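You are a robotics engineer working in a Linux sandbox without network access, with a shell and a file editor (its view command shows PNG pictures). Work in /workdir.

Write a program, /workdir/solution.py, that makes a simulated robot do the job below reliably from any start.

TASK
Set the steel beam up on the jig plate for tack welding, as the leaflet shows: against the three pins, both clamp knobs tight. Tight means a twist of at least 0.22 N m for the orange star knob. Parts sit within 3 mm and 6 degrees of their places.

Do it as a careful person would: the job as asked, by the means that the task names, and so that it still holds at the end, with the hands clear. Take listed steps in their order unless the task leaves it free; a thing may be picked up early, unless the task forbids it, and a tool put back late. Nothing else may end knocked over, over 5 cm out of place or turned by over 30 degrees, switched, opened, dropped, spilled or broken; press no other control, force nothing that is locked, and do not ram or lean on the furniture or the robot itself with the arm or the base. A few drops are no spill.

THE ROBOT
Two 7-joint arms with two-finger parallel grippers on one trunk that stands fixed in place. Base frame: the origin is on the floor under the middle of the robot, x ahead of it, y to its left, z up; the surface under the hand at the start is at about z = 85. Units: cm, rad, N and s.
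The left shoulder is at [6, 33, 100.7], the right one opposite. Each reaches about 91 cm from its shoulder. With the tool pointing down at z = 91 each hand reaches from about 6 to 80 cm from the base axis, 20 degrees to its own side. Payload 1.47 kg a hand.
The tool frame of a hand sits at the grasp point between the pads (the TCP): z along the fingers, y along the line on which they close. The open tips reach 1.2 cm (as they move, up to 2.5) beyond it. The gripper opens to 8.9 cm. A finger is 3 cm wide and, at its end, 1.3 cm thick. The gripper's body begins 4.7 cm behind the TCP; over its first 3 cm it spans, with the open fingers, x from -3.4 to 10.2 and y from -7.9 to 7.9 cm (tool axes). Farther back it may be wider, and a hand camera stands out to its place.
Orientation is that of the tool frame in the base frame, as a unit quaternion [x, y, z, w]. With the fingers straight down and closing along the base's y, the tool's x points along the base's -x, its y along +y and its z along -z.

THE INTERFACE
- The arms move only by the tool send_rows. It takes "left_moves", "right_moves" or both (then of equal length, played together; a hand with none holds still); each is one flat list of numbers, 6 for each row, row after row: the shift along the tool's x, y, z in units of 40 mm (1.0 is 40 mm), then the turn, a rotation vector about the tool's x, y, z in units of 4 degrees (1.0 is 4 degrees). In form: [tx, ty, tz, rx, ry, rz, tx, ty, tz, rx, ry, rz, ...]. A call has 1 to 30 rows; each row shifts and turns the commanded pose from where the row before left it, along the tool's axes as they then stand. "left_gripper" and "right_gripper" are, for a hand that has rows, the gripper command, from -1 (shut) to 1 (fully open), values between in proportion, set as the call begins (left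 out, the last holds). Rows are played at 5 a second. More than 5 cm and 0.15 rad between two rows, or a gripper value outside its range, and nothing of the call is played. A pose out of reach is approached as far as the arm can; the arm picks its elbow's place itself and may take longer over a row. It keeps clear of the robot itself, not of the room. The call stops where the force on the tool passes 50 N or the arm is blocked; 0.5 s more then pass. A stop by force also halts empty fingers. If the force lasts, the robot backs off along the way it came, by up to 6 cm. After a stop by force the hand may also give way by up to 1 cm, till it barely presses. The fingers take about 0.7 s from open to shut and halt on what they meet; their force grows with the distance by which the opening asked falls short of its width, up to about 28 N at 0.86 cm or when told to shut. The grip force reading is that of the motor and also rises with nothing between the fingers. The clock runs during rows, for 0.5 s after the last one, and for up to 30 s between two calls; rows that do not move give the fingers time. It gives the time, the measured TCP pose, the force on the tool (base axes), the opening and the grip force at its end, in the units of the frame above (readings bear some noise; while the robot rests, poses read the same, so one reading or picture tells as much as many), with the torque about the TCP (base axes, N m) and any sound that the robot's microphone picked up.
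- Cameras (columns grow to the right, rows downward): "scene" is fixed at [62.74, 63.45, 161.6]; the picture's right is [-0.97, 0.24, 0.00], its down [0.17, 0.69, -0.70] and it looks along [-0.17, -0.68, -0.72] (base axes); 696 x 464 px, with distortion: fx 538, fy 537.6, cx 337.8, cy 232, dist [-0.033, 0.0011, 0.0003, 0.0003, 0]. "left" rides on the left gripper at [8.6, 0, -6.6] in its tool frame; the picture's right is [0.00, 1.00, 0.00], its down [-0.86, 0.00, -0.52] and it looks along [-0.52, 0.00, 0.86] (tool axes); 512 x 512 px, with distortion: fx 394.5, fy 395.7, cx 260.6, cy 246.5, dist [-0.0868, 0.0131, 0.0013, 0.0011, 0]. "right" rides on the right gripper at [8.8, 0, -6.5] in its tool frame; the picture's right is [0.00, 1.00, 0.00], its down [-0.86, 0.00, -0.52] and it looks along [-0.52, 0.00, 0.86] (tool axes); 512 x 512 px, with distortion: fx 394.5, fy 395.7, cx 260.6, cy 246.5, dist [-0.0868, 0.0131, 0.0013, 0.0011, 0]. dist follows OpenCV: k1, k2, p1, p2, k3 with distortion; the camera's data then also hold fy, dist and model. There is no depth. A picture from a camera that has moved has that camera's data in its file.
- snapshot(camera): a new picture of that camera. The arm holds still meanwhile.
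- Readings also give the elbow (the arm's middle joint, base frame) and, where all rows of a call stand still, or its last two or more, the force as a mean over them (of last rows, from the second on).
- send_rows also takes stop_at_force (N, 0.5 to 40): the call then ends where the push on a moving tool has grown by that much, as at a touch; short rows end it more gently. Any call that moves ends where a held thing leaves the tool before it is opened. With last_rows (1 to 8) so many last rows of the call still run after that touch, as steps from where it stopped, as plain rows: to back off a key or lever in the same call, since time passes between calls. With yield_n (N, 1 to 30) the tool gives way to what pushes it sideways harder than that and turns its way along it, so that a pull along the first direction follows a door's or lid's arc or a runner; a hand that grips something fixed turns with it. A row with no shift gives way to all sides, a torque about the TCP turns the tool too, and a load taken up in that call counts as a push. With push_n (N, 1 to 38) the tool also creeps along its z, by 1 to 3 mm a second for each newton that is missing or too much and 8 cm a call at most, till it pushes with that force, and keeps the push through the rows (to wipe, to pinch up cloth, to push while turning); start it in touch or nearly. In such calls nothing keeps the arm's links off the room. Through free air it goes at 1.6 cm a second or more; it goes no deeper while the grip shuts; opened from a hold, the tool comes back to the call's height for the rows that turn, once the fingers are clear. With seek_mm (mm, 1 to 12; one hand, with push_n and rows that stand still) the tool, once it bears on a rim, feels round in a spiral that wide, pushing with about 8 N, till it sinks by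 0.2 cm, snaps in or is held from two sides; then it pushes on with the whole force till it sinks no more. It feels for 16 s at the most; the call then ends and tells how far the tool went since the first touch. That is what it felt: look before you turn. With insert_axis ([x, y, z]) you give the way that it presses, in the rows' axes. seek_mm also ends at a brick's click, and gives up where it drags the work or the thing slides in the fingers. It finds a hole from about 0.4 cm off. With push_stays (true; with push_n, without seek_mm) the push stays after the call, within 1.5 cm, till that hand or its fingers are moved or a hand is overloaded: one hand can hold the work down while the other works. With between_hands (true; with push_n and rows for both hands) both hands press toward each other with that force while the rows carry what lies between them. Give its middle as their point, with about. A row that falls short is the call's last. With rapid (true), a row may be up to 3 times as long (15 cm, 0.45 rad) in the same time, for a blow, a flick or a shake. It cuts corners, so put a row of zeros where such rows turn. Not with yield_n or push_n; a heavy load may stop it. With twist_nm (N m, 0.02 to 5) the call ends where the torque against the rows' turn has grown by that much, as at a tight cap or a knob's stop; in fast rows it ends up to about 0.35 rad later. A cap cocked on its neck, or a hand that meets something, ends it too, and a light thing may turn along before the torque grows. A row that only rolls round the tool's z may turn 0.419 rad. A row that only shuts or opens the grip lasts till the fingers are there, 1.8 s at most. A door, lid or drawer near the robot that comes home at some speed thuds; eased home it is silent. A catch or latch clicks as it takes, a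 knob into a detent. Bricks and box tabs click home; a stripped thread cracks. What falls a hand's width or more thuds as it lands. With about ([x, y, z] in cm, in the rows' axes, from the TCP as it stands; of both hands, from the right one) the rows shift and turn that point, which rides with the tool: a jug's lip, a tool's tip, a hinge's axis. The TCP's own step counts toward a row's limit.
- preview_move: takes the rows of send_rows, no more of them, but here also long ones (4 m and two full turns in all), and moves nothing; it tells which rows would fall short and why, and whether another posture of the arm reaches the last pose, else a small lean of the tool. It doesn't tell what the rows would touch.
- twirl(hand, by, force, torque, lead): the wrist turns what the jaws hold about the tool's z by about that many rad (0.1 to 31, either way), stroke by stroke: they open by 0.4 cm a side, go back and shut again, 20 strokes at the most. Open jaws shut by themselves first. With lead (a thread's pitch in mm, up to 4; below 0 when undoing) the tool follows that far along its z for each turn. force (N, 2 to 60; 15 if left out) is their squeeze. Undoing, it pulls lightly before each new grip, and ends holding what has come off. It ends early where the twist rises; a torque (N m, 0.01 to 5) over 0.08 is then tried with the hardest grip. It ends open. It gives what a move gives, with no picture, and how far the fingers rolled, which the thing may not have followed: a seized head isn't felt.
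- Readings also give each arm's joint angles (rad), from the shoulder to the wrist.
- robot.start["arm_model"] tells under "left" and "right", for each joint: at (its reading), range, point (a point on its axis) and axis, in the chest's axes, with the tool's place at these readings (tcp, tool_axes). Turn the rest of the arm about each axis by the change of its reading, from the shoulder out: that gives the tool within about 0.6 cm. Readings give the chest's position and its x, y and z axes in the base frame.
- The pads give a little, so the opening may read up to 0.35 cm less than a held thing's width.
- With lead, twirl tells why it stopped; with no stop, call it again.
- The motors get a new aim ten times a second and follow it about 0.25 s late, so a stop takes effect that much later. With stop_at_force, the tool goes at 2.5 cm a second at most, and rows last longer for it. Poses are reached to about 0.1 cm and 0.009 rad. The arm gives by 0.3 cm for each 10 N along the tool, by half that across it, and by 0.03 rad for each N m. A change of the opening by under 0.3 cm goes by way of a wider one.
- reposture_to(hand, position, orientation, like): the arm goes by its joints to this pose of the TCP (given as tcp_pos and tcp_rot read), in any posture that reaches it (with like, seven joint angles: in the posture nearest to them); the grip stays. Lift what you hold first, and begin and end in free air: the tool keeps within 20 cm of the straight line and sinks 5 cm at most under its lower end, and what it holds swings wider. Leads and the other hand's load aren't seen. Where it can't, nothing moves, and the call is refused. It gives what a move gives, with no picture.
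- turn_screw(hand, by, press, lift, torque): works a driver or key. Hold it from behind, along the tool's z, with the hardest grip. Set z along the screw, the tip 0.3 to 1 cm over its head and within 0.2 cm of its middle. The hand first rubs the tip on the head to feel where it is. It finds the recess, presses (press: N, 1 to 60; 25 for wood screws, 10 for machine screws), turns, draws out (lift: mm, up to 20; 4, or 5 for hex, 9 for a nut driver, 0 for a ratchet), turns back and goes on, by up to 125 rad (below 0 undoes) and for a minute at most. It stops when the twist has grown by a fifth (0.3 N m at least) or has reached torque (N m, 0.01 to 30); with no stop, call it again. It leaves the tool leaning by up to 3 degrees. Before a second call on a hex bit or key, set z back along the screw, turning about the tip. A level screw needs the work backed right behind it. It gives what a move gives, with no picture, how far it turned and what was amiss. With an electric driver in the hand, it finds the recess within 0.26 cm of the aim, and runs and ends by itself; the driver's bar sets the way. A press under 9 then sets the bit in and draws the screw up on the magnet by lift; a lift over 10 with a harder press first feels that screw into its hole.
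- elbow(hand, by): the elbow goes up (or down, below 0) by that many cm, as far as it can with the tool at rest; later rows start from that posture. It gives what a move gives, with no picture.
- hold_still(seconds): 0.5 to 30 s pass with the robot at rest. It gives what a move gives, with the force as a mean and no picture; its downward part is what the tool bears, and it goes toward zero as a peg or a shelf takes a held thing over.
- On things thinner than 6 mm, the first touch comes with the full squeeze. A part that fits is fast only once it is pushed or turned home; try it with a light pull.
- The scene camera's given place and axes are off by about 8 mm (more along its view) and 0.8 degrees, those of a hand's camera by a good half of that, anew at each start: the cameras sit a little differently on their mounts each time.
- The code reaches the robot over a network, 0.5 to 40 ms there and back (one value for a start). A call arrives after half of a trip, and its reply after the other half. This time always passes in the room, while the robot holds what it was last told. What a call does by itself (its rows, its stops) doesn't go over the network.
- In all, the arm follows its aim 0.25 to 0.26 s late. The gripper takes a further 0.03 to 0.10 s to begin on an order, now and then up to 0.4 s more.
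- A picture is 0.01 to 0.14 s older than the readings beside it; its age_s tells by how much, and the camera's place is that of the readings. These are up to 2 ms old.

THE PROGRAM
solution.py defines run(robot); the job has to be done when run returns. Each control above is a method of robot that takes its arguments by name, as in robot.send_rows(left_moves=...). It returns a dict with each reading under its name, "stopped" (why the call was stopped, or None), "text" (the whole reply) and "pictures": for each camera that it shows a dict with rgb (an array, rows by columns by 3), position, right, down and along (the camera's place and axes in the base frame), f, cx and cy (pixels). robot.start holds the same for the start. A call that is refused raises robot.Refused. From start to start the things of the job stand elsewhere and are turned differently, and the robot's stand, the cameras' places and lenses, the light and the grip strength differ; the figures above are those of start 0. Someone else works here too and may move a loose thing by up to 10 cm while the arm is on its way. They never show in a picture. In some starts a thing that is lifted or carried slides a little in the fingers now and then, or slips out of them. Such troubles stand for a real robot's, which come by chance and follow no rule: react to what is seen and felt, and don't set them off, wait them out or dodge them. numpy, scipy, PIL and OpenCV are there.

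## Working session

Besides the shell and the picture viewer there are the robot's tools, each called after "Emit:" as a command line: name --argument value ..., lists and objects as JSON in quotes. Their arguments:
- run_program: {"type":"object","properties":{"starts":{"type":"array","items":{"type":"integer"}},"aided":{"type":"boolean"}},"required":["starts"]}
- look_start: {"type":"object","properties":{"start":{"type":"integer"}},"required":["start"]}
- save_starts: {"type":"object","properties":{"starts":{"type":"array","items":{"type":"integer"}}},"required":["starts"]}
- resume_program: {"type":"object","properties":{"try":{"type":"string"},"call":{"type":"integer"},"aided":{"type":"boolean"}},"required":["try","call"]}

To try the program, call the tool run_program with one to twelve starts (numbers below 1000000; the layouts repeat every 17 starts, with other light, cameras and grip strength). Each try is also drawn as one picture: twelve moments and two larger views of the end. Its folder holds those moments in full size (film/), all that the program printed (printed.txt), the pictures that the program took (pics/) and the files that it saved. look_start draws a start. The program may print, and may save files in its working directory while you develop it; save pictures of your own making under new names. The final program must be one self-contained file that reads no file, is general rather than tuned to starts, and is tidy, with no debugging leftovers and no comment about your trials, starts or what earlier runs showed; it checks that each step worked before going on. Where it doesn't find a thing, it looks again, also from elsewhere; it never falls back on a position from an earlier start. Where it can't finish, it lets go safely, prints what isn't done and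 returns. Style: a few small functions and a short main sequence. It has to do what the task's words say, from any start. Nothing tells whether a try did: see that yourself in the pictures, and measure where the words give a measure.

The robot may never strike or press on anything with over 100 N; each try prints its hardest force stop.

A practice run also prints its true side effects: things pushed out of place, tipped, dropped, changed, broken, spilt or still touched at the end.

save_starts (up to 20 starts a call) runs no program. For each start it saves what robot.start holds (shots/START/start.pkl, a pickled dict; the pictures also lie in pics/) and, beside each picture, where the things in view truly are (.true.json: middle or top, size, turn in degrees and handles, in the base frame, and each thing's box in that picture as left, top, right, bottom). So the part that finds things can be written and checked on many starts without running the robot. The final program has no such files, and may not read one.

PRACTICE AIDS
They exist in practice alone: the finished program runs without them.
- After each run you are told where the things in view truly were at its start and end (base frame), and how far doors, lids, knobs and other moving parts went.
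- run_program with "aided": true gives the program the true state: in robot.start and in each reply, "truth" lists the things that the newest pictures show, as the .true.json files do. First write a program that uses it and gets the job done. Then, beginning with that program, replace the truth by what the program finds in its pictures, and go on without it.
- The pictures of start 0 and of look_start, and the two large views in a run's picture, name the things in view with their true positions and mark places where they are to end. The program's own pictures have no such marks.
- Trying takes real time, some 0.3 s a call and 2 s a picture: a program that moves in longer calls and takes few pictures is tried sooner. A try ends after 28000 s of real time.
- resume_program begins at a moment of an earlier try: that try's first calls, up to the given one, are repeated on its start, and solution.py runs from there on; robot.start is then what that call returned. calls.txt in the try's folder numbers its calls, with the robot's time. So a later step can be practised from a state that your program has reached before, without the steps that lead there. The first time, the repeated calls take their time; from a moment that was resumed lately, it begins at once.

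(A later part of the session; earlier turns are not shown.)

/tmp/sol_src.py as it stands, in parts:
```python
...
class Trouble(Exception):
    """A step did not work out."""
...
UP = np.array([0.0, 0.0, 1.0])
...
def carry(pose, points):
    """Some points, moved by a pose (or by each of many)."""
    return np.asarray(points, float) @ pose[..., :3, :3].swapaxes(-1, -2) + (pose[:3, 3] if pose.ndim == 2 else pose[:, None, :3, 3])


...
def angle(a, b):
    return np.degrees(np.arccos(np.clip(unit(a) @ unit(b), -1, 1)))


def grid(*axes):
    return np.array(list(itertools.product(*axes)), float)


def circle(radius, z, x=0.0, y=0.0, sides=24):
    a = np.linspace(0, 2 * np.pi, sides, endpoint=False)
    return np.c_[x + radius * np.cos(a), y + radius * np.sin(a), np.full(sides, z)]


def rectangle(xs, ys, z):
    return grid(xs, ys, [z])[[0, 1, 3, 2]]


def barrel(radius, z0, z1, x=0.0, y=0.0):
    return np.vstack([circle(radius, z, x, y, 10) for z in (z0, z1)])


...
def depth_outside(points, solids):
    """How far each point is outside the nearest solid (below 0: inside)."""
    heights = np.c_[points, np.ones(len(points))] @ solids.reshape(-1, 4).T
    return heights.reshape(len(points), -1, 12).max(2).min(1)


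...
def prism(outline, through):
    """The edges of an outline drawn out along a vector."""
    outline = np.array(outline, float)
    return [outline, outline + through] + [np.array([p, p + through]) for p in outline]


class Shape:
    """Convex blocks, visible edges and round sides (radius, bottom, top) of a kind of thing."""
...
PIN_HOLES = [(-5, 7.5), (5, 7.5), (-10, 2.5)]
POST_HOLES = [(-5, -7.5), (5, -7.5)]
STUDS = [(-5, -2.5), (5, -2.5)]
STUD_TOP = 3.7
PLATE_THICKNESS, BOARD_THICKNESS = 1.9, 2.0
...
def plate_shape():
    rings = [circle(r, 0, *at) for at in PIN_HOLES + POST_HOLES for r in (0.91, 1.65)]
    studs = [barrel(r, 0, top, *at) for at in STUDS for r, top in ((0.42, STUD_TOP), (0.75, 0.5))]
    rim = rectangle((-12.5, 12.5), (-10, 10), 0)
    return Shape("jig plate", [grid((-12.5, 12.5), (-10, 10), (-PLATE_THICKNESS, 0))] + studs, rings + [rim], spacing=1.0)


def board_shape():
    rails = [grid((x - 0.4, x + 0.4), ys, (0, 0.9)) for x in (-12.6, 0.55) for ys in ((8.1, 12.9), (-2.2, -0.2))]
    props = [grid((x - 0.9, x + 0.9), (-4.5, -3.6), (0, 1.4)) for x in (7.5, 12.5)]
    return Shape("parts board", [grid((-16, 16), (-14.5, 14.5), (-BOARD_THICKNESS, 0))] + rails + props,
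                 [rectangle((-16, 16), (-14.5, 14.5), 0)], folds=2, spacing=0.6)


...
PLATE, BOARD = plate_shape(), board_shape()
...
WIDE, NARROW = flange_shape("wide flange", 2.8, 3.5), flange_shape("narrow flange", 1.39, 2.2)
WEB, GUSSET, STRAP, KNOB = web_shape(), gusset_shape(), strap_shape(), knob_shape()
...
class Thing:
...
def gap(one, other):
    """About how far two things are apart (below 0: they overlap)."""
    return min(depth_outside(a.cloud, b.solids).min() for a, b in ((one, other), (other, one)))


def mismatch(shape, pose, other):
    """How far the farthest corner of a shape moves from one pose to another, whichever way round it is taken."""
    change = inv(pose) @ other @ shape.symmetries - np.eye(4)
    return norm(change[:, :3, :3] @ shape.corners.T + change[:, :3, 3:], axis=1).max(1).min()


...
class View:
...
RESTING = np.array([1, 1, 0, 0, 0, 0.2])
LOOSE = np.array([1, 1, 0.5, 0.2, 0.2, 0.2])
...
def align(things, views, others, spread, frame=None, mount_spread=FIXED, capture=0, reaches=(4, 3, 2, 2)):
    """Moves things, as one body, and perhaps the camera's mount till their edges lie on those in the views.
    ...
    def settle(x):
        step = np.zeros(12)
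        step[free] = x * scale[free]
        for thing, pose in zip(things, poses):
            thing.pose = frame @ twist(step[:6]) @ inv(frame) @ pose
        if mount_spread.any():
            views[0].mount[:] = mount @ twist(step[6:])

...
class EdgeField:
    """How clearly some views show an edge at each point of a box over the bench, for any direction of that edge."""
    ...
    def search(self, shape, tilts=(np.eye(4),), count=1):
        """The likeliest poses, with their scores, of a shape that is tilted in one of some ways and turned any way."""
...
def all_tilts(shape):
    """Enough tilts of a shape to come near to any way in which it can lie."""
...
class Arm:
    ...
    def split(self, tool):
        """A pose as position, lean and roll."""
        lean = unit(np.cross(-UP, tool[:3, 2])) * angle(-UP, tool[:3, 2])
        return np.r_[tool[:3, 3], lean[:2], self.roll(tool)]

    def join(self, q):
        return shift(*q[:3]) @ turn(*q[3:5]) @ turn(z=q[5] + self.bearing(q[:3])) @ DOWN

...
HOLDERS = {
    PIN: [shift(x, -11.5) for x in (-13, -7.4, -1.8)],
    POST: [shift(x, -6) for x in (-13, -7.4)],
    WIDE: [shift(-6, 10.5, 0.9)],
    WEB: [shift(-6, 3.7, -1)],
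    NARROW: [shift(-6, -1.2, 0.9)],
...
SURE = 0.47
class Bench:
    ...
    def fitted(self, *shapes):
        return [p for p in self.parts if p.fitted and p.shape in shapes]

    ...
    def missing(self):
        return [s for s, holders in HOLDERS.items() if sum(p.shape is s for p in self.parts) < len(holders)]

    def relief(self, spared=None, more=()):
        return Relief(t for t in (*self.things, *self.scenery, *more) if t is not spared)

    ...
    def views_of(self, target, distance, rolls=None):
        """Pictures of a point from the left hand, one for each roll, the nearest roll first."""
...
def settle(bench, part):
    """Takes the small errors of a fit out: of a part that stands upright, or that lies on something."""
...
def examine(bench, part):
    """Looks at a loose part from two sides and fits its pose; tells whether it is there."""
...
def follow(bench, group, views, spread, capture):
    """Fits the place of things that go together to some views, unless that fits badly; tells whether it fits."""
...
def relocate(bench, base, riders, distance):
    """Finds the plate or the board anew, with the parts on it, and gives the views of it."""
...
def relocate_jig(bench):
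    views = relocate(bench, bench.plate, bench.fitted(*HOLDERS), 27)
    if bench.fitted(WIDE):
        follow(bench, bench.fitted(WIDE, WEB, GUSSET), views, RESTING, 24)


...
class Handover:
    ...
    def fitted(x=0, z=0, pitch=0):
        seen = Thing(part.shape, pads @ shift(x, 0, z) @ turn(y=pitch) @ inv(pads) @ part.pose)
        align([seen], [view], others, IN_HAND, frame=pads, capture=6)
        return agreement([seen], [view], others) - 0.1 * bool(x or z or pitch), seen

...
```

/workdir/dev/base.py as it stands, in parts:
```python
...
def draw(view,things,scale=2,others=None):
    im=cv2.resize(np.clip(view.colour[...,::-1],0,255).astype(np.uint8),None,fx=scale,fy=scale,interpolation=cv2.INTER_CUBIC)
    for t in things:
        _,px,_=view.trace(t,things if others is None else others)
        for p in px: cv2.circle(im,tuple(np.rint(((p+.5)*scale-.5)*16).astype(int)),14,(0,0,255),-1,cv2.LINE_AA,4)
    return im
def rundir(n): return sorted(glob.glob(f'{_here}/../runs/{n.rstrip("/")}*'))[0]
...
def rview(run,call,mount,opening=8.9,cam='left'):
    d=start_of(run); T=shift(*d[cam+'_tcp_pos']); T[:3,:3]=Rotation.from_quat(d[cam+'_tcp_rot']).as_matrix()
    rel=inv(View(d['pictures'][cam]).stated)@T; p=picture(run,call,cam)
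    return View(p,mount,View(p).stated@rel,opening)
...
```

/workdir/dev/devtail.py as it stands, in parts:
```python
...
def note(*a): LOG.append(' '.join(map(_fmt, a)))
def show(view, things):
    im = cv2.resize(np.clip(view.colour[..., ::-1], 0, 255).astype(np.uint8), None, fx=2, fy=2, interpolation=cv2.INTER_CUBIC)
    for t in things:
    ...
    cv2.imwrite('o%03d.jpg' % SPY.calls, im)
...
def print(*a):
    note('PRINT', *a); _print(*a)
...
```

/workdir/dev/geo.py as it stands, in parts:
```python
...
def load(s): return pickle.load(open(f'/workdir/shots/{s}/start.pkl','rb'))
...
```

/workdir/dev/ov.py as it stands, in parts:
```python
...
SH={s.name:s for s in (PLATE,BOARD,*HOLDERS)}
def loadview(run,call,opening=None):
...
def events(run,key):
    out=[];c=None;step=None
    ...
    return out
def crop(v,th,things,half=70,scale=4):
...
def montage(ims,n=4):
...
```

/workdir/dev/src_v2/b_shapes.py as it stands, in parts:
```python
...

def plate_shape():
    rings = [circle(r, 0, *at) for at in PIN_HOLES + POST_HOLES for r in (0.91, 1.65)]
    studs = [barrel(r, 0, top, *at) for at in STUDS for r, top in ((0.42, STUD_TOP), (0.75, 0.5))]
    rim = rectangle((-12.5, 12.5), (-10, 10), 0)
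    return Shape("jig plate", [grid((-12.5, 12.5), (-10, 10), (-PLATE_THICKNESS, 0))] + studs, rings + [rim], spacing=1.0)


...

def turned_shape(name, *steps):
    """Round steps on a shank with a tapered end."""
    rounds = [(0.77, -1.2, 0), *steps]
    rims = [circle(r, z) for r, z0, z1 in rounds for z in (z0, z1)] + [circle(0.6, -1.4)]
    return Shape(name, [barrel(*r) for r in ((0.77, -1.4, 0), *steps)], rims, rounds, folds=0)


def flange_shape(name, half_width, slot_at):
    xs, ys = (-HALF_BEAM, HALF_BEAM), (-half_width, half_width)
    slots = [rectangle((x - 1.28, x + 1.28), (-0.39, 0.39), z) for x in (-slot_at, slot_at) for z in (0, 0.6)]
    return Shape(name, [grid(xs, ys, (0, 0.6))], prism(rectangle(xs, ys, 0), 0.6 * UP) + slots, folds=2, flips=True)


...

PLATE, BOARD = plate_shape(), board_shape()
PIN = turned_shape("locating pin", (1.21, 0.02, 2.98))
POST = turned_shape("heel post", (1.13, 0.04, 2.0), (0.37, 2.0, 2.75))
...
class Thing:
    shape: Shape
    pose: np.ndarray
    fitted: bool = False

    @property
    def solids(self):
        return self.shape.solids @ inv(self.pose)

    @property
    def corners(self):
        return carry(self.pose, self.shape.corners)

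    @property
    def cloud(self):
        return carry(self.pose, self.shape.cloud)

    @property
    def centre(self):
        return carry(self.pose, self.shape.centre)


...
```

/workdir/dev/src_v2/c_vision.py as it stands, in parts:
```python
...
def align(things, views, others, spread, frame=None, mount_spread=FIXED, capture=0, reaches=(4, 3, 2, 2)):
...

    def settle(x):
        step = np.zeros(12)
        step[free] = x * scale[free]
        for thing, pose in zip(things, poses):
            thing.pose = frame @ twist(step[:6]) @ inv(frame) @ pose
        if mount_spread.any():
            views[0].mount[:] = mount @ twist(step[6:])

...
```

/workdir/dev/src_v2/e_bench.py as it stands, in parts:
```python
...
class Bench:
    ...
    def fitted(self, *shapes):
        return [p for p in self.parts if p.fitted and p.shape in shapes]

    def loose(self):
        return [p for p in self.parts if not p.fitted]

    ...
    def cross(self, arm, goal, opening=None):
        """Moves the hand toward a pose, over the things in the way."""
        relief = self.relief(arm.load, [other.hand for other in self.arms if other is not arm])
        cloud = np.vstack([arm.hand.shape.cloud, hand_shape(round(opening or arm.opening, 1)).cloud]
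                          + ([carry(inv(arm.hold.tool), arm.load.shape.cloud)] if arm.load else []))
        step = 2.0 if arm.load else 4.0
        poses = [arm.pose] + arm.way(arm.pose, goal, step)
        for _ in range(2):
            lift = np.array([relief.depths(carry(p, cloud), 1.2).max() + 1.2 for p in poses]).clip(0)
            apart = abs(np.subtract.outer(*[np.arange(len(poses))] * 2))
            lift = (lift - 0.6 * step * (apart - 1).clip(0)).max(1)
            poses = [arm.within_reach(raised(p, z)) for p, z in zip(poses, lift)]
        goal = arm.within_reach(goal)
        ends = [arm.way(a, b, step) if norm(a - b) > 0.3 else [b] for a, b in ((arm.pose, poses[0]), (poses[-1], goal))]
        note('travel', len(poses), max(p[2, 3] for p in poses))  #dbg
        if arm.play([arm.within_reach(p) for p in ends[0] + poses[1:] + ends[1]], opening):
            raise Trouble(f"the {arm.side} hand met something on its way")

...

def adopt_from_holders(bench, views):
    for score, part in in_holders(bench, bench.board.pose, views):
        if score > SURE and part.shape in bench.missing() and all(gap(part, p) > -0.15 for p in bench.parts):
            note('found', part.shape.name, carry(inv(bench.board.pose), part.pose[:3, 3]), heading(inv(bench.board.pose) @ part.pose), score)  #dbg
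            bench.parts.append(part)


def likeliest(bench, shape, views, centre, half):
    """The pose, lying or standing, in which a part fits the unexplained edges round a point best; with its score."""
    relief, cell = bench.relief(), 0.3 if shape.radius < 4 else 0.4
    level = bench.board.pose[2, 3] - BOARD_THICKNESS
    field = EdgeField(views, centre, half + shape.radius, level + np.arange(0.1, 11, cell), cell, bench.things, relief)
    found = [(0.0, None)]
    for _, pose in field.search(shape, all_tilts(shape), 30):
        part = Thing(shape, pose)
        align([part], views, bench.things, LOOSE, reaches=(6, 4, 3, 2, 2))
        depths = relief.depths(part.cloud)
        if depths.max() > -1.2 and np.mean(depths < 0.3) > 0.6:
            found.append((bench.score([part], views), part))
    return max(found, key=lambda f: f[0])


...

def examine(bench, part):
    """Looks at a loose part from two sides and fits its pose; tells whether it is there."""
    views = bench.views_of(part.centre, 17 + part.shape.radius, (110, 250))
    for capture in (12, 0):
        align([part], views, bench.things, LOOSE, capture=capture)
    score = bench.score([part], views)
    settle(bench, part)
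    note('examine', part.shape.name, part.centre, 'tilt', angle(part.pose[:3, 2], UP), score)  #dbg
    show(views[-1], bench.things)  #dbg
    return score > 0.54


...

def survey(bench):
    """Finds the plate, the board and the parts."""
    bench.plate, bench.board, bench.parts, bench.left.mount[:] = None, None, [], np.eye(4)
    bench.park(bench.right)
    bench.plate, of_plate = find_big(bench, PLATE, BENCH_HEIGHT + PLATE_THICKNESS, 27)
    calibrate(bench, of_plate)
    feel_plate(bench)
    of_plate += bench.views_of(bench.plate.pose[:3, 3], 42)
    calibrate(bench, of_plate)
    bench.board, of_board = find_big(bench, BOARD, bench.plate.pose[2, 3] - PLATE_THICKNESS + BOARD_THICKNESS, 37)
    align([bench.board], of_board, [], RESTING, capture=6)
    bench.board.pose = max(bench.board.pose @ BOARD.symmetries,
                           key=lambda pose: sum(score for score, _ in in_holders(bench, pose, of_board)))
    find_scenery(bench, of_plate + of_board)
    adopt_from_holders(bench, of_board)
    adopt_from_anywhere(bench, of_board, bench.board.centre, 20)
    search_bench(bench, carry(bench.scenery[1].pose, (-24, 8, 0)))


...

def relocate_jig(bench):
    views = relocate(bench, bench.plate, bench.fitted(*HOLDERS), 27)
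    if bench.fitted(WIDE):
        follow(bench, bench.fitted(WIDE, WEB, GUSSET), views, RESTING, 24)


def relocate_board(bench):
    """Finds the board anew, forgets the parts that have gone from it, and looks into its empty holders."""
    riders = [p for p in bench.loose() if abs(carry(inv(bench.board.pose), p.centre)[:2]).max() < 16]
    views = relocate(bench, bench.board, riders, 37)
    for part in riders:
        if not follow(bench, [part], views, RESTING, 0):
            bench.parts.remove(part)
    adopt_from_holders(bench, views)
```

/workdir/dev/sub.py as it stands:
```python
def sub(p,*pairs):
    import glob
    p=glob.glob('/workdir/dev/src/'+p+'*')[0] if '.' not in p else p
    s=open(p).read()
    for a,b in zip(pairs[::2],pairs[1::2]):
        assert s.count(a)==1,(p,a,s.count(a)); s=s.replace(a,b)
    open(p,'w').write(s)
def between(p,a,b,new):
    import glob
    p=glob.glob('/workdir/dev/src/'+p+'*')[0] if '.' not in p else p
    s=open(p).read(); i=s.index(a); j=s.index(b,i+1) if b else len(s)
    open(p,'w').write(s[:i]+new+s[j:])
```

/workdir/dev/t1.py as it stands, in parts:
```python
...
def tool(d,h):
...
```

View /workdir/pics/a.png

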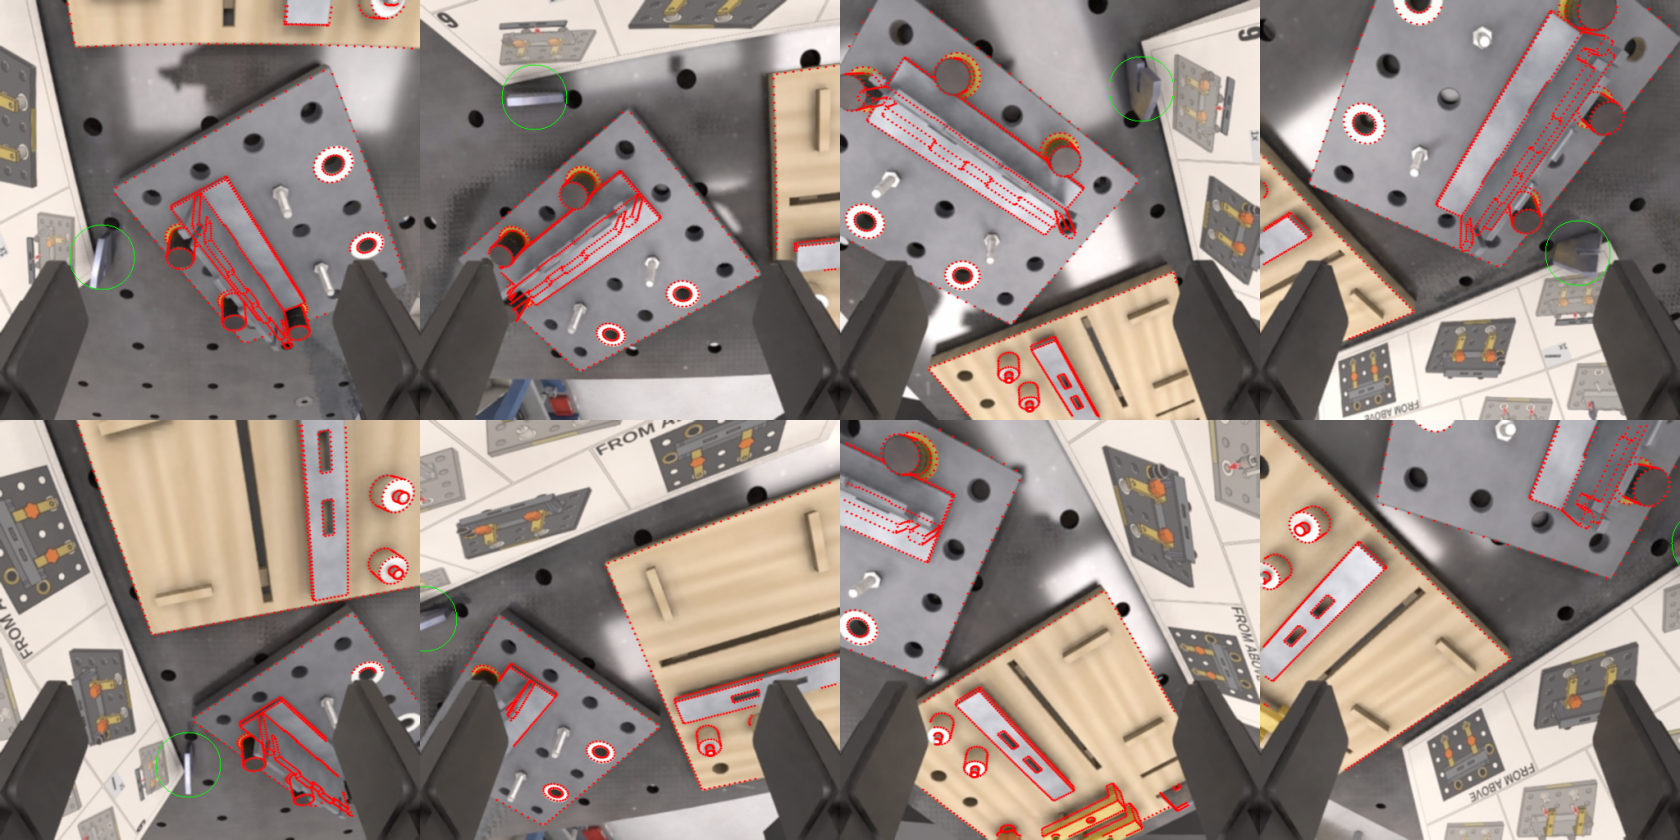

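```bash
cd /workdir/dev; ./lg 018_start27 '^pull' 'relocate' 170 | head -12; for f in ../runs/01[5-8]*/log.txt; do grep -B6 'PRINT.*slipped' $f | grep -v '^follow\|^take\|snapshot' | grep 'left the tool\|PRINT' | sed 's/ F\[.*stopped in/ /; s/; the comm.*//' | cut -c1-130 | tr '\n' ' '; grep -q 'PRINT.*slipped' $f && echo $f | cut -d/ -f3; done; grep -h '^seek' ../runs/01[6-8]*/log.txt | wc -l; for f in ../runs/01[6-8]*/log.txt; do awk '/^=== step/{s=$4" "$5} /^seek/{print s}' $f; done | sort | uniq -c
```

```text
pull ((5 -2.50) [-3.83  3.21  0.  ]) expect [70.65 19.98 86.92] -145.06
travel 13 98.22
#26 t90.8 n14 {'g': -0.46} p[69.03, 16.31, 95.04] F[-0.3, 0.4, 0.5] T[-0.03, 0.02, 0.0] w2.34 e119 
#27 t93.1 n8 {'stop_at_force': 8} p[68.74, 15.84, 90.97] F[-0.9, -0.2, -0.2] T[0.0, 0.01, 0.0] w2.34 e118 
#28 t96.3 n13 {} p[65.12, 17.81, 91.9] F[28.5, -22.7, 0.1] T[-0.38, -0.42, -0.26] w3.34 e123 
#29 t97.8 n5 {} p[63.99, 18.86, 91.76] F[25.6, -29.7, 10.2] T[-0.45, -0.53, -0.38] w4.64 e124 
#30 t99.0 n3 {} p[63.86, 19.71, 90.92] F[22.0, -30.7, 9.5] T[-0.26, -0.27, -0.29] w5.92 e124 
#31 t101.4 n7 {} p[65.08, 18.7, 91.27] F[16.6, -5.8, -4.3] T[-0.09, -0.19, 0.09] w2.85 e122 
#32 t102.5 n4 {} p[64.78, 18.47, 92.0] F[-1.0, 0.8, 0.5] T[0.0, -0.02, -0.02] w4.12 e123 stops so far: 1, the hardest at 50 N | stopped in row 3 (left hand): the force on
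travel 7 103.60
#33 t105.3 n9 {'g': 1.0} p[74.94, 22.56, 103.47] F[-0.5, 0.1, 0.1] T[0.0, 0.03, -0.01] w8.87 e115 stops so far: 1, the hardest at 50 N
travel 21 103.60
PRINT Trying again: the gusset slipped from the fingers. 016_start0
      #149 t338.6 send_rows n22 {} p[60.11, -3.77, 94.47]  row 8 (left hand): the held thing left the tool PRINT Trying again: the web slipped from the fingers. 017_start6
      #137 t318.7 send_rows n18 {} p[71.2, 17.74, 93.07]  row 17 (left hand): the held thing left the tool PRINT Trying again: the wide flange slipped from the fingers.       #203 t450.6 send_rows n22 {} p[60.05, -7.35, 95.92]  row 11 (left hand): the held thing left the tool PRINT Trying again: the gusset slipped from the fingers.       #232 t544.7 send_rows n20 {} p[50.1, -4.81, 92.69]  row 17 (left hand): the held thing left the tool PRINT Trying again: the gusset slipped from the fingers. 017_start8
      #78 t174.0 send_rows n21 {} p[65.29, 20.09, 93.74]  row 17 (left hand): the held thing left the tool PRINT Trying again: the wide flange slipped from the fingers. 018_start18
      #46 t169.4 send_rows n18 {} p[48.26, 7.63, 92.5]  row 6 (left hand): the held thing left the tool PRINT Trying again: the locating pin slipped from the fingers. PRINT Trying again: the star knob slipped from the fingers. 018_start28
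33
      2 clamp strap
     13 gusset call
      7 heel post
     10 locating pin
      1 narrow flange
```

```bash
cd /workdir/dev; ./lg 018_start28 '=== step 8' 'PRINT' 150 | sed -n '5,28p'; for f in ../runs/01[6-8]*/log.txt; do awk -v f=$(echo $f | cut -d/ -f3) '/^=== step/{s=$4" "$5} /^load/{ n=split($0,a," px "); split(a[2],b," "); if (b[1]>4) print f, s, $0}' $f; done | cut -c1-120
```

```text
follow heel post [ 0.05 -0.02  0.  ] 0.00 0.73
take heel post [ 0.05 -0.02  0.  ] 0.73
#291 t716.1 n10 {'stop_at_force': 8} p[45.35, -2.84, 89.82] F[1.0, -0.4, -0.2] T[0.04, 0.01, 0.02] w3.47 e126 
#292 t717.3 n1 {'g': -1.0} p[45.35, -2.84, 89.84] F[0.4, 1.1, 0.8] T[-0.01, -0.06, -0.01] w2.28 e126 
gripped [ 0.   -0.08 -0.04] 2.28 [0.4 1.1 0.8] False
#293 t718.6 n4 {'stop_at_force': 25} p[45.2, -2.85, 91.77] F[0.7, -0.6, -0.6] T[-0.01, 0.03, 0.02] w2.24 e127 
travel 12 93.99
#294 t722.4 n14 {} p[61.68, 5.3, 92.48] F[1.1, -0.9, 1.3] T[-0.05, -0.02, 0.03] w2.24 e121 
follow jig plate [-0.01  0.02  0.  ] 0.02 0.84
follow wide flange [-0.02  0.03  0.  ] 0.24 0.77
load [-0.11 -0.    0.85] [  0.01 -16.76  -0.  ] px 23.16 0.06 0.35
#296 t725.4 n1 {} p[61.83, 5.34, 92.44] F[-0.4, -2.4, 7.1] T[-0.07, 0.1, 0.03] w2.24 e121 
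#297 t726.2 n1 {} p[62.03, 5.32, 92.33] F[3.9, -0.1, 15.7] T[-0.01, 0.0, -0.01] w2.24 e121 
#298 t726.9 n1 {} p[62.11, 5.33, 92.17] F[8.2, -3.2, 22.9] T[-0.16, -0.08, 0.02] w2.26 e121 
#299 t727.6 n1 {} p[61.46, 5.41, 91.19] F[5.0, -3.5, 22.2] T[-0.16, -0.1, 0.03] w2.26 e120 
#300 t728.4 n1 {} p[61.54, 5.38, 91.13] F[1.7, -4.1, 21.9] T[-0.12, 0.09, 0.0] w2.26 e120 
lined up [-0.2  -0.04  0.01] [ 0.19  0.55 -0.42]
#301 t730.1 n10 {'stop_at_force': 7} p[61.85, 5.31, 90.54] F[0.1, 0.3, -1.3] T[0.0, -0.03, 0.02] w2.26 e120 stopped in row 6 (left hand): touch
lower [ 0.14 -0.13  0.82] [ 0.1  0.3 -1.3] True
#302 t739.4 n3 {'push_n': 10, 'insert_axis': [-0.00, -0.00, 0.99], 'seek_mm': 4} p[62.44, 5.17, 90.08] F[1.9, 0.3, 0.1] T[-0.03, -0.03, 0.04] w2.26 e1
seek {'seek_mm': 4} [ 0.78 -0.29  0.36] [1.9 0.3 0.1]
#303 t741.0 n5 {'stop_at_force': 7} p[62.45, 5.17, 90.08] F[0.4, 0.5, 0.3] T[-0.02, 0.0, 0.03] w2.26 e120 stopped in row 5 (left hand): touch
lower [ 0.78 -0.29  0.36] [0.4 0.5 0.3] True
#304 t745.7 n3 {'push_n': 10, 'insert_axis': [-0.01, -0.00, 0.99], 'seek_mm': 4} p[62.4, 5.25, 90.08] F[0.7, -0.1, 1.1] T[-0.01, -0.01, 0.01] w2.26 e1
016_start12 locating pin load [ 0.6   0.02 -0.09] [-0.02 19.47 -0.  ] px 14.83 0.25 0.41
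016_start12 locating pin load [-0.69 -0.03  0.46] [  0.03 -19.13  -0.  ] px 11.27 0.20 0.49
016_start12 gusset call load [-0.14 -0.01 -0.1 ] [ 0.02 -0.78 -0.05] px 4.28 0.60 0.61
016_start12 gusset call load [-0.29 -0.01 -0.17] [ 0.02 -0.4  -0.04] px 8.33 0.58 0.71
017_start9 gusset call load [0.11 0.04 0.26] [-0.05  1.31  0.09] px 5.93 0.26 0.43
018_start18 locating pin load [ 0.11 -0.03  0.1 ] [0.04 0.56 0.  ] px 5.21 0.20 0.62
018_start28 wide flange load [ 0.03 -0.02  0.3 ] [0.01 0.02 0.01] px 5.61 0.26 0.72
018_start28 web call load [ 0.1  -0.05  0.02] [-0.05  0.27 -0.05] px 4.15 0.25 0.80
018_start28 heel post load [-0.11 -0.    0.85] [  0.01 -16.76  -0.  ] px 23.16 0.06 0.35
018_start28 heel post load [ 0.9  -0.02  0.1 ] [ 0.02 15.41  0.  ] px 19.09 0.13 0.27
018_start28 heel post load [-0.16 -0.    0.86] [  0.   -17.18  -0.  ] px 22.34 0.20 0.27
018_start28 clamp strap load [-0.13 -0.02 -0.01] [-0.    0.74 -0.1 ] px 4.43 0.40 0.76
018_start30 locating pin load [-0.06 -0.    0.34] [ 0.01  1.54 -0.  ] px 5.34 0.22 0.67
018_start30 heel post load [0.06 0.   0.12] [-0.02 -0.71 -0.  ] px 4.14 0.35 0.68
018_start31 narrow flange load [ 0.06 -0.05  0.03] [-0.    0.12 -0.24] px 4.43 0.53 0.81
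```

```bash
cd /workdir/dev; cat t20.py; cat > t24.py <<'E'
from ov import *
ims=[]
for run,pat in (('018_start28','heel'),('016_start12','locating'),('018_start30','locating')):
    for c,step,l in events(run,'load'):
        if pat in step and float(l.split('px')[1].split()[0])>5:
            v,th=loadview(run,c); part=min(th[2:],key=lambda t:norm(t.centre-v.tool[:3,3])); ims.append(crop(v,part,th,90,2)); print(run,c,l)
            tr=pickle.load(open(f'{rundir(run)}/o{c:03d}.pkl','rb'))['truth']
            if tr:
                t=min(tr,key=lambda t:norm(np.array(t['centre'])-part.centre)); print(t, part.centre)
montage(ims,3)
E
python t24.py | cut -c1-330
```

```text
from ov import *
for run in sys.argv[1:]:
    out=[]
    for c,step,l in events(run,'load'):
        d=pickle.load(open(f'{rundir(run)}/o{c:03d}.pkl','rb')); things=[Thing(SH[n],p,f) for n,p,f in d['things']]
        th=min(things[2:],key=lambda t:norm(t.centre-d['tool'][:3,3]))
        tr=min(d['truth'],key=lambda x:norm(x['centre']-th.centre)); e=(tr['centre']-th.centre)
        px=float(l.split('px')[1].split()[0])
        if norm(e)>.17 or px>4 or abs(tr['tilt']-angle(th.pose[:3,2],UP))%178>2: print(run,c,step,e@d['tool'][:3,:3],'tilt %s/%.0f'%(tr['tilt'],angle(th.pose[:3,2],UP)),l[5:])
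018_start28 295 load [-0.11 -0.    0.85] [  0.01 -16.76  -0.  ] px 23.16 0.06 0.35
{'name': 'silver heel post', 'centre': [61.1, 5.3, 89.0], 'size': [2.3, 2.3, 4.2], 'yaw': -116.0, 'tilt': 23, 'foot_top_z': [86.5, 91.5]} [61.68  5.29 90.34]
018_start28 308 load [ 0.9  -0.02  0.1 ] [ 0.02 15.41  0.  ] px 19.09 0.13 0.27
{'name': 'silver heel post', 'centre': [61.7, 5.4, 90.5], 'size': [2.3, 2.3, 4.2], 'yaw': -114.0, 'tilt': 42, 'foot_top_z': [88.0, 93.0]} [61.59  5.43 90.21]
018_start28 321 load [-0.16 -0.    0.86] [  0.   -17.18  -0.  ] px 22.34 0.20 0.27
{'name': 'silver heel post', 'centre': [44.1, 1.6, 91.3], 'size': [2.3, 2.3, 4.2], 'yaw': -128.0, 'tilt': 43, 'foot_top_z': [88.8, 93.8]} [44.03  1.66 90.98]
016_start12 138 load [ 0.6   0.02 -0.09] [-0.02 19.47 -0.  ] px 14.83 0.25 0.41Traceback (most recent call last):
  File "/workdir/dev/t24.py", line 7, in <module>
    tr=pickle.load(open(f'{rundir(run)}/o{c:03d}.pkl','rb'))['truth']
       ~~~~~~~~~~~~~~~~~~~~~~~~~~~~~~~~~~~~~~~~~~~~~~~~~~~~~^^^^^^^^^
KeyError: 'truth'
```

View /workdir/pics/a.png

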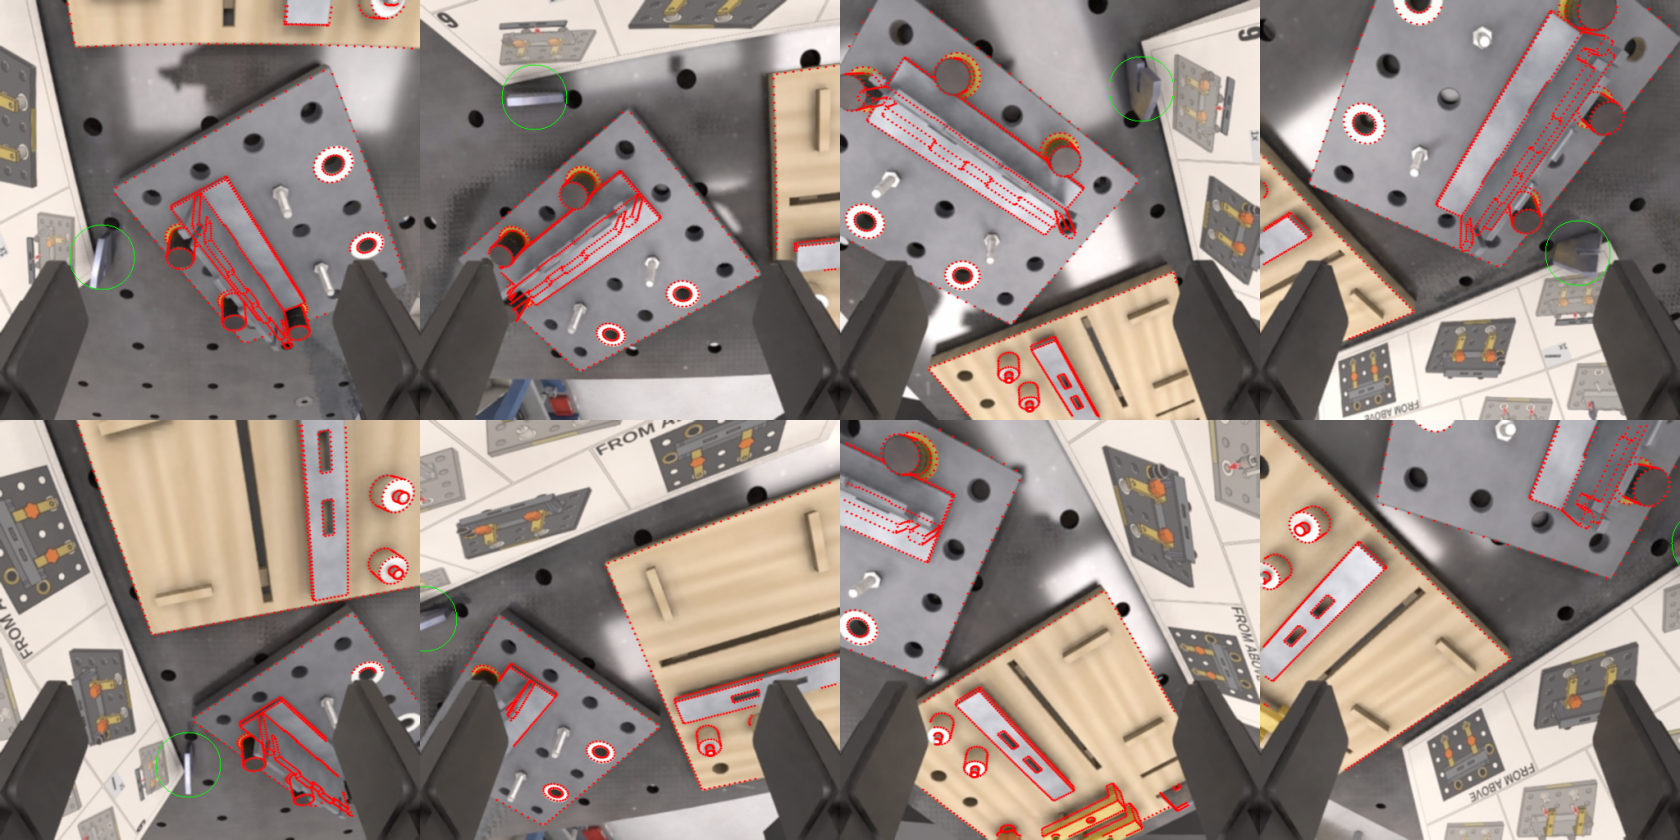

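```bash
cd /workdir/dev; sed -i "s/'rb'))\['truth'\]/'rb')).get('truth')/" t24.py; python t24.py | grep -v centre | cut -c1-130; python t20.py 018_start18 018_start19 018_start20 018_start27 018_start28 018_start30 018_start31 018_start32 | cut -c1-170
```

```text
018_start28 295 load [-0.11 -0.    0.85] [  0.01 -16.76  -0.  ] px 23.16 0.06 0.35
018_start28 308 load [ 0.9  -0.02  0.1 ] [ 0.02 15.41  0.  ] px 19.09 0.13 0.27
018_start28 321 load [-0.16 -0.    0.86] [  0.   -17.18  -0.  ] px 22.34 0.20 0.27
016_start12 138 load [ 0.6   0.02 -0.09] [-0.02 19.47 -0.  ] px 14.83 0.25 0.41
016_start12 148 load [-0.69 -0.03  0.46] [  0.03 -19.13  -0.  ] px 11.27 0.20 0.49
018_start30 84 load [-0.06 -0.    0.34] [ 0.01  1.54 -0.  ] px 5.34 0.22 0.67
018_start18 63 locating pin [-0.08  0.01  0.25] tilt 0/0 [ 0.11 -0.03  0.1 ] [0.04 0.56 0.  ] px 5.21 0.20 0.62
018_start28 95 locating pin [-0.21  0.01 -0.01] tilt 1/0 [-0.06 -0.01  0.03] [ 0.01 -0.81  0.  ] px 0.95 0.63 0.64
018_start28 212 wide flange [ 0.   -0.02  0.27] tilt 0/0 [ 0.03 -0.02  0.3 ] [0.01 0.02 0.01] px 5.61 0.26 0.72
018_start28 232 web [ 0.01  0.02 -0.07] tilt 0/0 [ 0.1  -0.05  0.02] [-0.05  0.27 -0.05] px 4.15 0.25 0.80
018_start28 282 heel post [-0.19  0.    0.  ] tilt 0/0 [-0.02 -0.01 -0.06] [ 0.   -0.13 -0.  ] px 1.66 0.39 0.62
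018_start28 295 heel post [-0.56  0.14  1.34] tilt 23/0 [-0.11 -0.    0.85] [  0.01 -16.76  -0.  ] px 23.16 0.06 0.35
018_start28 308 heel post [ 0.12 -0.   -0.29] tilt 42/0 [ 0.9  -0.02  0.1 ] [ 0.02 15.41  0.  ] px 19.09 0.13 0.27
018_start28 321 heel post [ 0.09  0.02 -0.32] tilt 43/0 [-0.16 -0.    0.86] [  0.   -17.18  -0.  ] px 22.34 0.20 0.27
018_start28 389 clamp strap [-0.17 -0.03  0.06] tilt 0/0 [-0.13 -0.02 -0.01] [-0.    0.74 -0.1 ] px 4.43 0.40 0.76
018_start28 534 star knob [-0.03  0.02 -1.25] tilt 180/0 [-0.28 -0.04  0.16] [ 0.01 -1.25 -0.02] px 3.02 0.21 0.55
018_start28 605 star knob [-0.08  0.03 -1.3 ] tilt 180/0 [-0.3   0.01  0.18] [-0.01 -1.35  0.01] px 2.87 0.28 0.61
018_start28 620 star knob [-0.03  0.02 -1.36] tilt 180/0 [-0.26 -0.03  0.11] [ 0.   -1.44 -0.01] px 3.26 0.26 0.60
018_start28 636 star knob [-0.06 -0.   -1.31] tilt 180/0 [-0.27 -0.02  0.21] [ 0.01 -1.49 -0.01] px 1.77 0.29 0.62
018_start30 84 locating pin [-0.11  0.02  0.22] tilt 0/0 [-0.06 -0.    0.34] [ 0.01  1.54 -0.  ] px 5.34 0.22 0.67
018_start30 166 heel post [-0.04  0.05  0.19] tilt 0/0 [0.06 0.   0.12] [-0.02 -0.71 -0.  ] px 4.14 0.35 0.68
018_start31 144 gusset [-0.17  0.01  0.11] tilt 1/1 [-0.04 -0.06  0.09] [ 0.1   0.03 -0.11] px 1.69 0.24 0.66
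018_start31 277 narrow flange [-0.05 -0.01  0.07] tilt 1/0 [ 0.06 -0.05  0.03] [-0.    0.12 -0.24] px 4.43 0.53 0.81
```

View /workdir/pics/a.png

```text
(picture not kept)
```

```bash
cd /workdir/dev; for f in ../runs/01[6-8]*/log.txt; do awk -v f=$(echo $f | cut -d/ -f3) '/^=== step/{s=$4; if(seek&&buf)print f, buf; buf="";seek=0} (s=="gusset"||s=="narrow"||s=="web")&&/^(lower|seek)/{l=$0; sub(/\] \[.*/,"]",l); gsub(/ +/," ",l); buf=buf" "l; if($1=="seek")seek=1} END{if(seek&&buf)print f, buf}' $f; done | sed "s/'seek_mm': //g" | cut -c1-330
```

```text
016_start12  lower [-0.02 0.02 0.33] seek {} [0.02 0.02 2.17] lower [0.03 0.02 0.33] seek {2} [ 0.08 -0.02 2.15] lower [0.06 0.01 0.3 ] lower [-0.01 0. 0.37] seek {} [0.06 0.01 2.21] lower [0.06 0.02 0.37] seek {2} [ 0.13 -0.06 2.22] lower [ 0.14 -0.11 0.37] lower [-0.04 0.03 0.14] lower [ 0.01 -0.02 -0.5 ]
016_start12  lower [-0.02 0.04 0.91] seek {} [ 0.08 -0.02 2.74] lower [-0.02 -0.04 -0.85]
016_start7  lower [0. 0.03 0.33] seek {} [0.06 0.01 0.98] lower [ 0.05 0.03 -0.85]
017_start5  lower [-0.01 0.04 0.53] seek {} [0.05 0.1 2.37] lower [0.07 0.13 0.52] seek {2} [0.07 0.12 2.29] lower [0.11 0.07 0.49] lower [0.16 0.05 0.68] seek {} [0.2 0.15 2.3 ] lower [0.35 0.27 0.32] seek {2} [0.42 0.67 1.7 ] lower [ 0.43 0.68 -0.3 ]
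017_start6  lower [ 0.14 -0.08 0.69] seek {} [ 0.14 -0.12 0.8 ] lower [ 0.15 -0.13 -1.05]
017_start6  lower [0.05 0.02 0.84] seek {} [ 0.12 -0.01 2.67] lower [0.05 0.05 0.83] seek {2} [0.13 0.04 0.89] lower [ 0.19 0.06 -0.54]
017_start6  lower [ 0.08 -0.08 0.25] seek {} [ 0.11 -0.08 -0.12] lower [ 0.16 -0.1 -0.11]
```

```bash
cd /workdir/dev; cat > e1.py <<'E'
from sub import *
# ---- shapes
between('b_','def plate_shape','def turned_shape','''def box_edges(xs, ys, zs):
    return prism(rectangle(xs, ys, zs[0]), (zs[1] - zs[0]) * UP)


def plate_shapes():
    """The plate with the edges by which it is found, and the same with all its edges."""
    body = (-12.5, 12.5), (-10, 10), (0, -PLATE_THICKNESS)
    studs = [barrel(r, 0, top, *at) for at in STUDS for r, top in ((0.42, STUD_TOP), (0.75, 0.5))]
    rings = [circle(r, 0, *at) for at in PIN_HOLES + POST_HOLES for r in (0.91, 1.65)]
    holes = [circle(0.8, 0, *at) for at in grid(range(-10, 11, 5), (-7.5, -2.5, 2.5, 7.5))]
    return (Shape("jig plate", [grid(*body)] + studs, rings + box_edges(*body)[:1], spacing=1.0),
            Shape("jig plate", [grid(*body)] + studs, box_edges(*body) + holes))


def board_shapes():
    """The board with the edges by which it is found, and the same with all its edges."""
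    boxes = [((-16, 16), (-14.5, 14.5), (0, -BOARD_THICKNESS))]
    boxes += [((x - 0.4, x + 0.4), ys, (0, 0.9)) for x in (-12.6, 0.55) for ys in ((8.1, 12.9), (-2.2, -0.2))]
    boxes += [((x - 0.9, x + 0.9), (-4.5, -3.6), (0, 1.4)) for x in (7.5, 12.5)]
    blocks, edges = [grid(*box) for box in boxes], [edge for box in boxes for edge in box_edges(*box)]
    slots = [rectangle((-15, 3), (3.3, 4.1), 0)] + [rectangle((x - 0.4, x + 0.4), (7.1, 12.9), 0) for x in (7.5, 12.5)]
    return Shape("parts board", blocks, edges[:1], folds=2, spacing=0.6), Shape("parts board", blocks, edges + slots)


''')
sub('b_','PLATE, BOARD = plate_shape(), board_shape()\n','PLATE, WHOLE_PLATE = plate_shapes()\nBOARD, WHOLE_BOARD = board_shapes()\n',
 'prism(rectangle(xs, ys, 0), 0.6 * UP) + slots','box_edges(xs, ys, (0, 0.6)) + slots',
 '    fitted: bool = False\n','    step: object = None  # the step by which it was set into the jig\n')
# ---- bench
sub('e_','if p.fitted and p.shape in shapes','if p.step and p.shape in shapes','if not p.fitted]','if not p.step]',
 '''        step = 2.0 if arm.load else 4.0
''','''        step, room = (2.0, 4.0 if arm.hold.rough else 1.2) if arm.load else (4.0, 1.2)
''','1.2).max() + 1.2 for p in poses','1.2).max() + room for p in poses',
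 '''        if score > SURE and part.shape in bench.missing() and all(gap(part, p) > -0.15 for p in bench.parts):''',
 '''        if score > SURE and part.shape in bench.missing() and is_new(bench, part):''',
 '''def adopt_from_holders(''','''def is_new(bench, part):
    return all(gap(part, p) > -0.3 and norm(part.centre - p.centre) > 1 for p in bench.parts)


def adopt_from_holders(''')
between('e_','def likeliest','def settle','''def can_lie_so(bench, part):
    """Whether a part bears on something, and is no deeper in anything than a hole could take it."""
    others = [t for t in (*bench.things, *bench.scenery) if t is not part]
    depths = -depth_outside(part.cloud, np.concatenate([t.solids for t in others]))
    shank = -min(carry(HOLDERS[part.shape][0], part.shape.corners)[:, 2].min(), 0)
    return -1.0 < depths.max() < 0.45 + shank and np.mean(depths > 0.3) < 0.42


def candidates(bench, shape, views, centre, half):
    """Where a part, lying or standing, fits the unexplained edges round a point; the likeliest first."""
    known = bench.things + [Thing(WHOLE_PLATE, bench.plate.pose), Thing(WHOLE_BOARD, bench.board.pose)]
    cell, level = 0.3 if shape.radius < 4 else 0.4, bench.board.pose[2, 3] - BOARD_THICKNESS
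    field = EdgeField(views, centre, half + shape.radius, level + np.arange(0.1, 11, cell), cell, known, bench.relief())
    found = []
    for _, pose in field.search(shape, all_tilts(shape), 30):
        part = Thing(shape, pose)
        align([part], views, bench.things, LOOSE, reaches=(6, 4, 3, 2, 2))
        if can_lie_so(bench, part):
            found.append((bench.score([part], views), part))
    note('candidates', shape.name, [(s, p.centre) for s, p in sorted(found, key=lambda f: -f[0])[:2]])  #dbg
    return sorted(found, key=lambda f: -f[0])


''')
between('e_','def examine','def survey','''def examine(bench, part, sure=0.54):
    """Looks at a loose part from two sides and fits its pose; tells whether it is there."""
    views = bench.views_of(part.centre, 17 + part.shape.radius, (110, 250))
    for capture in (12, 0):
        align([part], views, bench.things, LOOSE, capture=capture)
    score = bench.score([part], views)
    settle(bench, part)
    note('examine', part.shape.name, part.centre, 'tilt', angle(part.pose[:3, 2], UP), score, can_lie_so(bench, part))  #dbg
    show(views[-1], bench.things)  #dbg
    return score > sure and can_lie_so(bench, part)


def adopt_from_anywhere(bench, views, centre, half, sure=0.54):
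    """Examines the likeliest places of the missing parts round a point."""
    for shape in bench.missing():
        refuted = []
        for score, part in candidates(bench, shape, views, centre, half):
            if score < sure - 0.07 or shape not in bench.missing() or len(refuted) == 3:
                break
            if is_new(bench, part) and all(mismatch(shape, part.pose, pose) > 1 for pose in refuted):
                bench.parts.append(part)
                pose = part.pose
                if not examine(bench, part, sure):
                    bench.parts.remove(part)
                    refuted.append(pose)


def search_bench(bench, near):
    """Looks for the missing parts round a point, then square by square before the leaflet; and once more, less strictly."""
    top = bench.scenery[0].pose
    first = carry(top, carry(inv(top), near).clip((-38, -14, 1), (12, 14, 1)))
    squares = sorted(carry(top, grid((-38, -16, 6), (-9, 9), [1])), key=lambda c: norm(c - near))
    for sure, rolls in ((0.54, (60, 140, 220, 300)), (0.45, (50, 110, 180, 250, 310))):
        for centre in [first] + squares:
            if bench.missing():
                adopt_from_anywhere(bench, bench.views_of(centre, 30, rolls), centre, 16, sure)
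    if bench.missing():
        raise Trouble("not to be seen: " + ", ".join(shape.name for shape in bench.missing()))


''')
between('e_','def relocate_jig','def relocate_board','''def relocate_jig(bench):
    """Finds the plate and the beam on it anew, and forgets the parts of the beam that no longer stand there."""
    views = relocate(bench, bench.plate, bench.fitted(*HOLDERS), 27)
    beam = bench.fitted(WIDE, WEB, GUSSET)
    if beam and not bench.fitted(KNOB):
        if not follow(bench, beam, views, RESTING, 24):
            follow(bench, bench.fitted(WIDE), views, RESTING, 24)
        note('beam', [bench.score([part], views) for part in beam])  #dbg
        for part in bench.fitted(WEB, GUSSET):
            if bench.score([part], views) < 0.3 or not bench.fitted(WEB):
                bench.parts.remove(part)


''')
E
python e1.py; cat > t25.py <<'E'
from ov import *
run='018_start20'; d=pickle.load(open(rundir(run)+'/o158.pkl','rb')); th=[Thing(SH[n],p,f) for n,p,f in d['things']][:-1]
th[0].shape,th[1].shape=WHOLE_PLATE,WHOLE_BOARD
ims=[]
for c in (144,174):
    v=rview(run,c,d['mount']); im=draw(v,th[:2],2,th); im=(255*(im/255.)**.8).astype(np.uint8); ims.append(cv2.resize(im,(900,900),interpolation=cv2.INTER_AREA))
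montage(ims,2)
E
python t25.py
```

```text
(no output)
```

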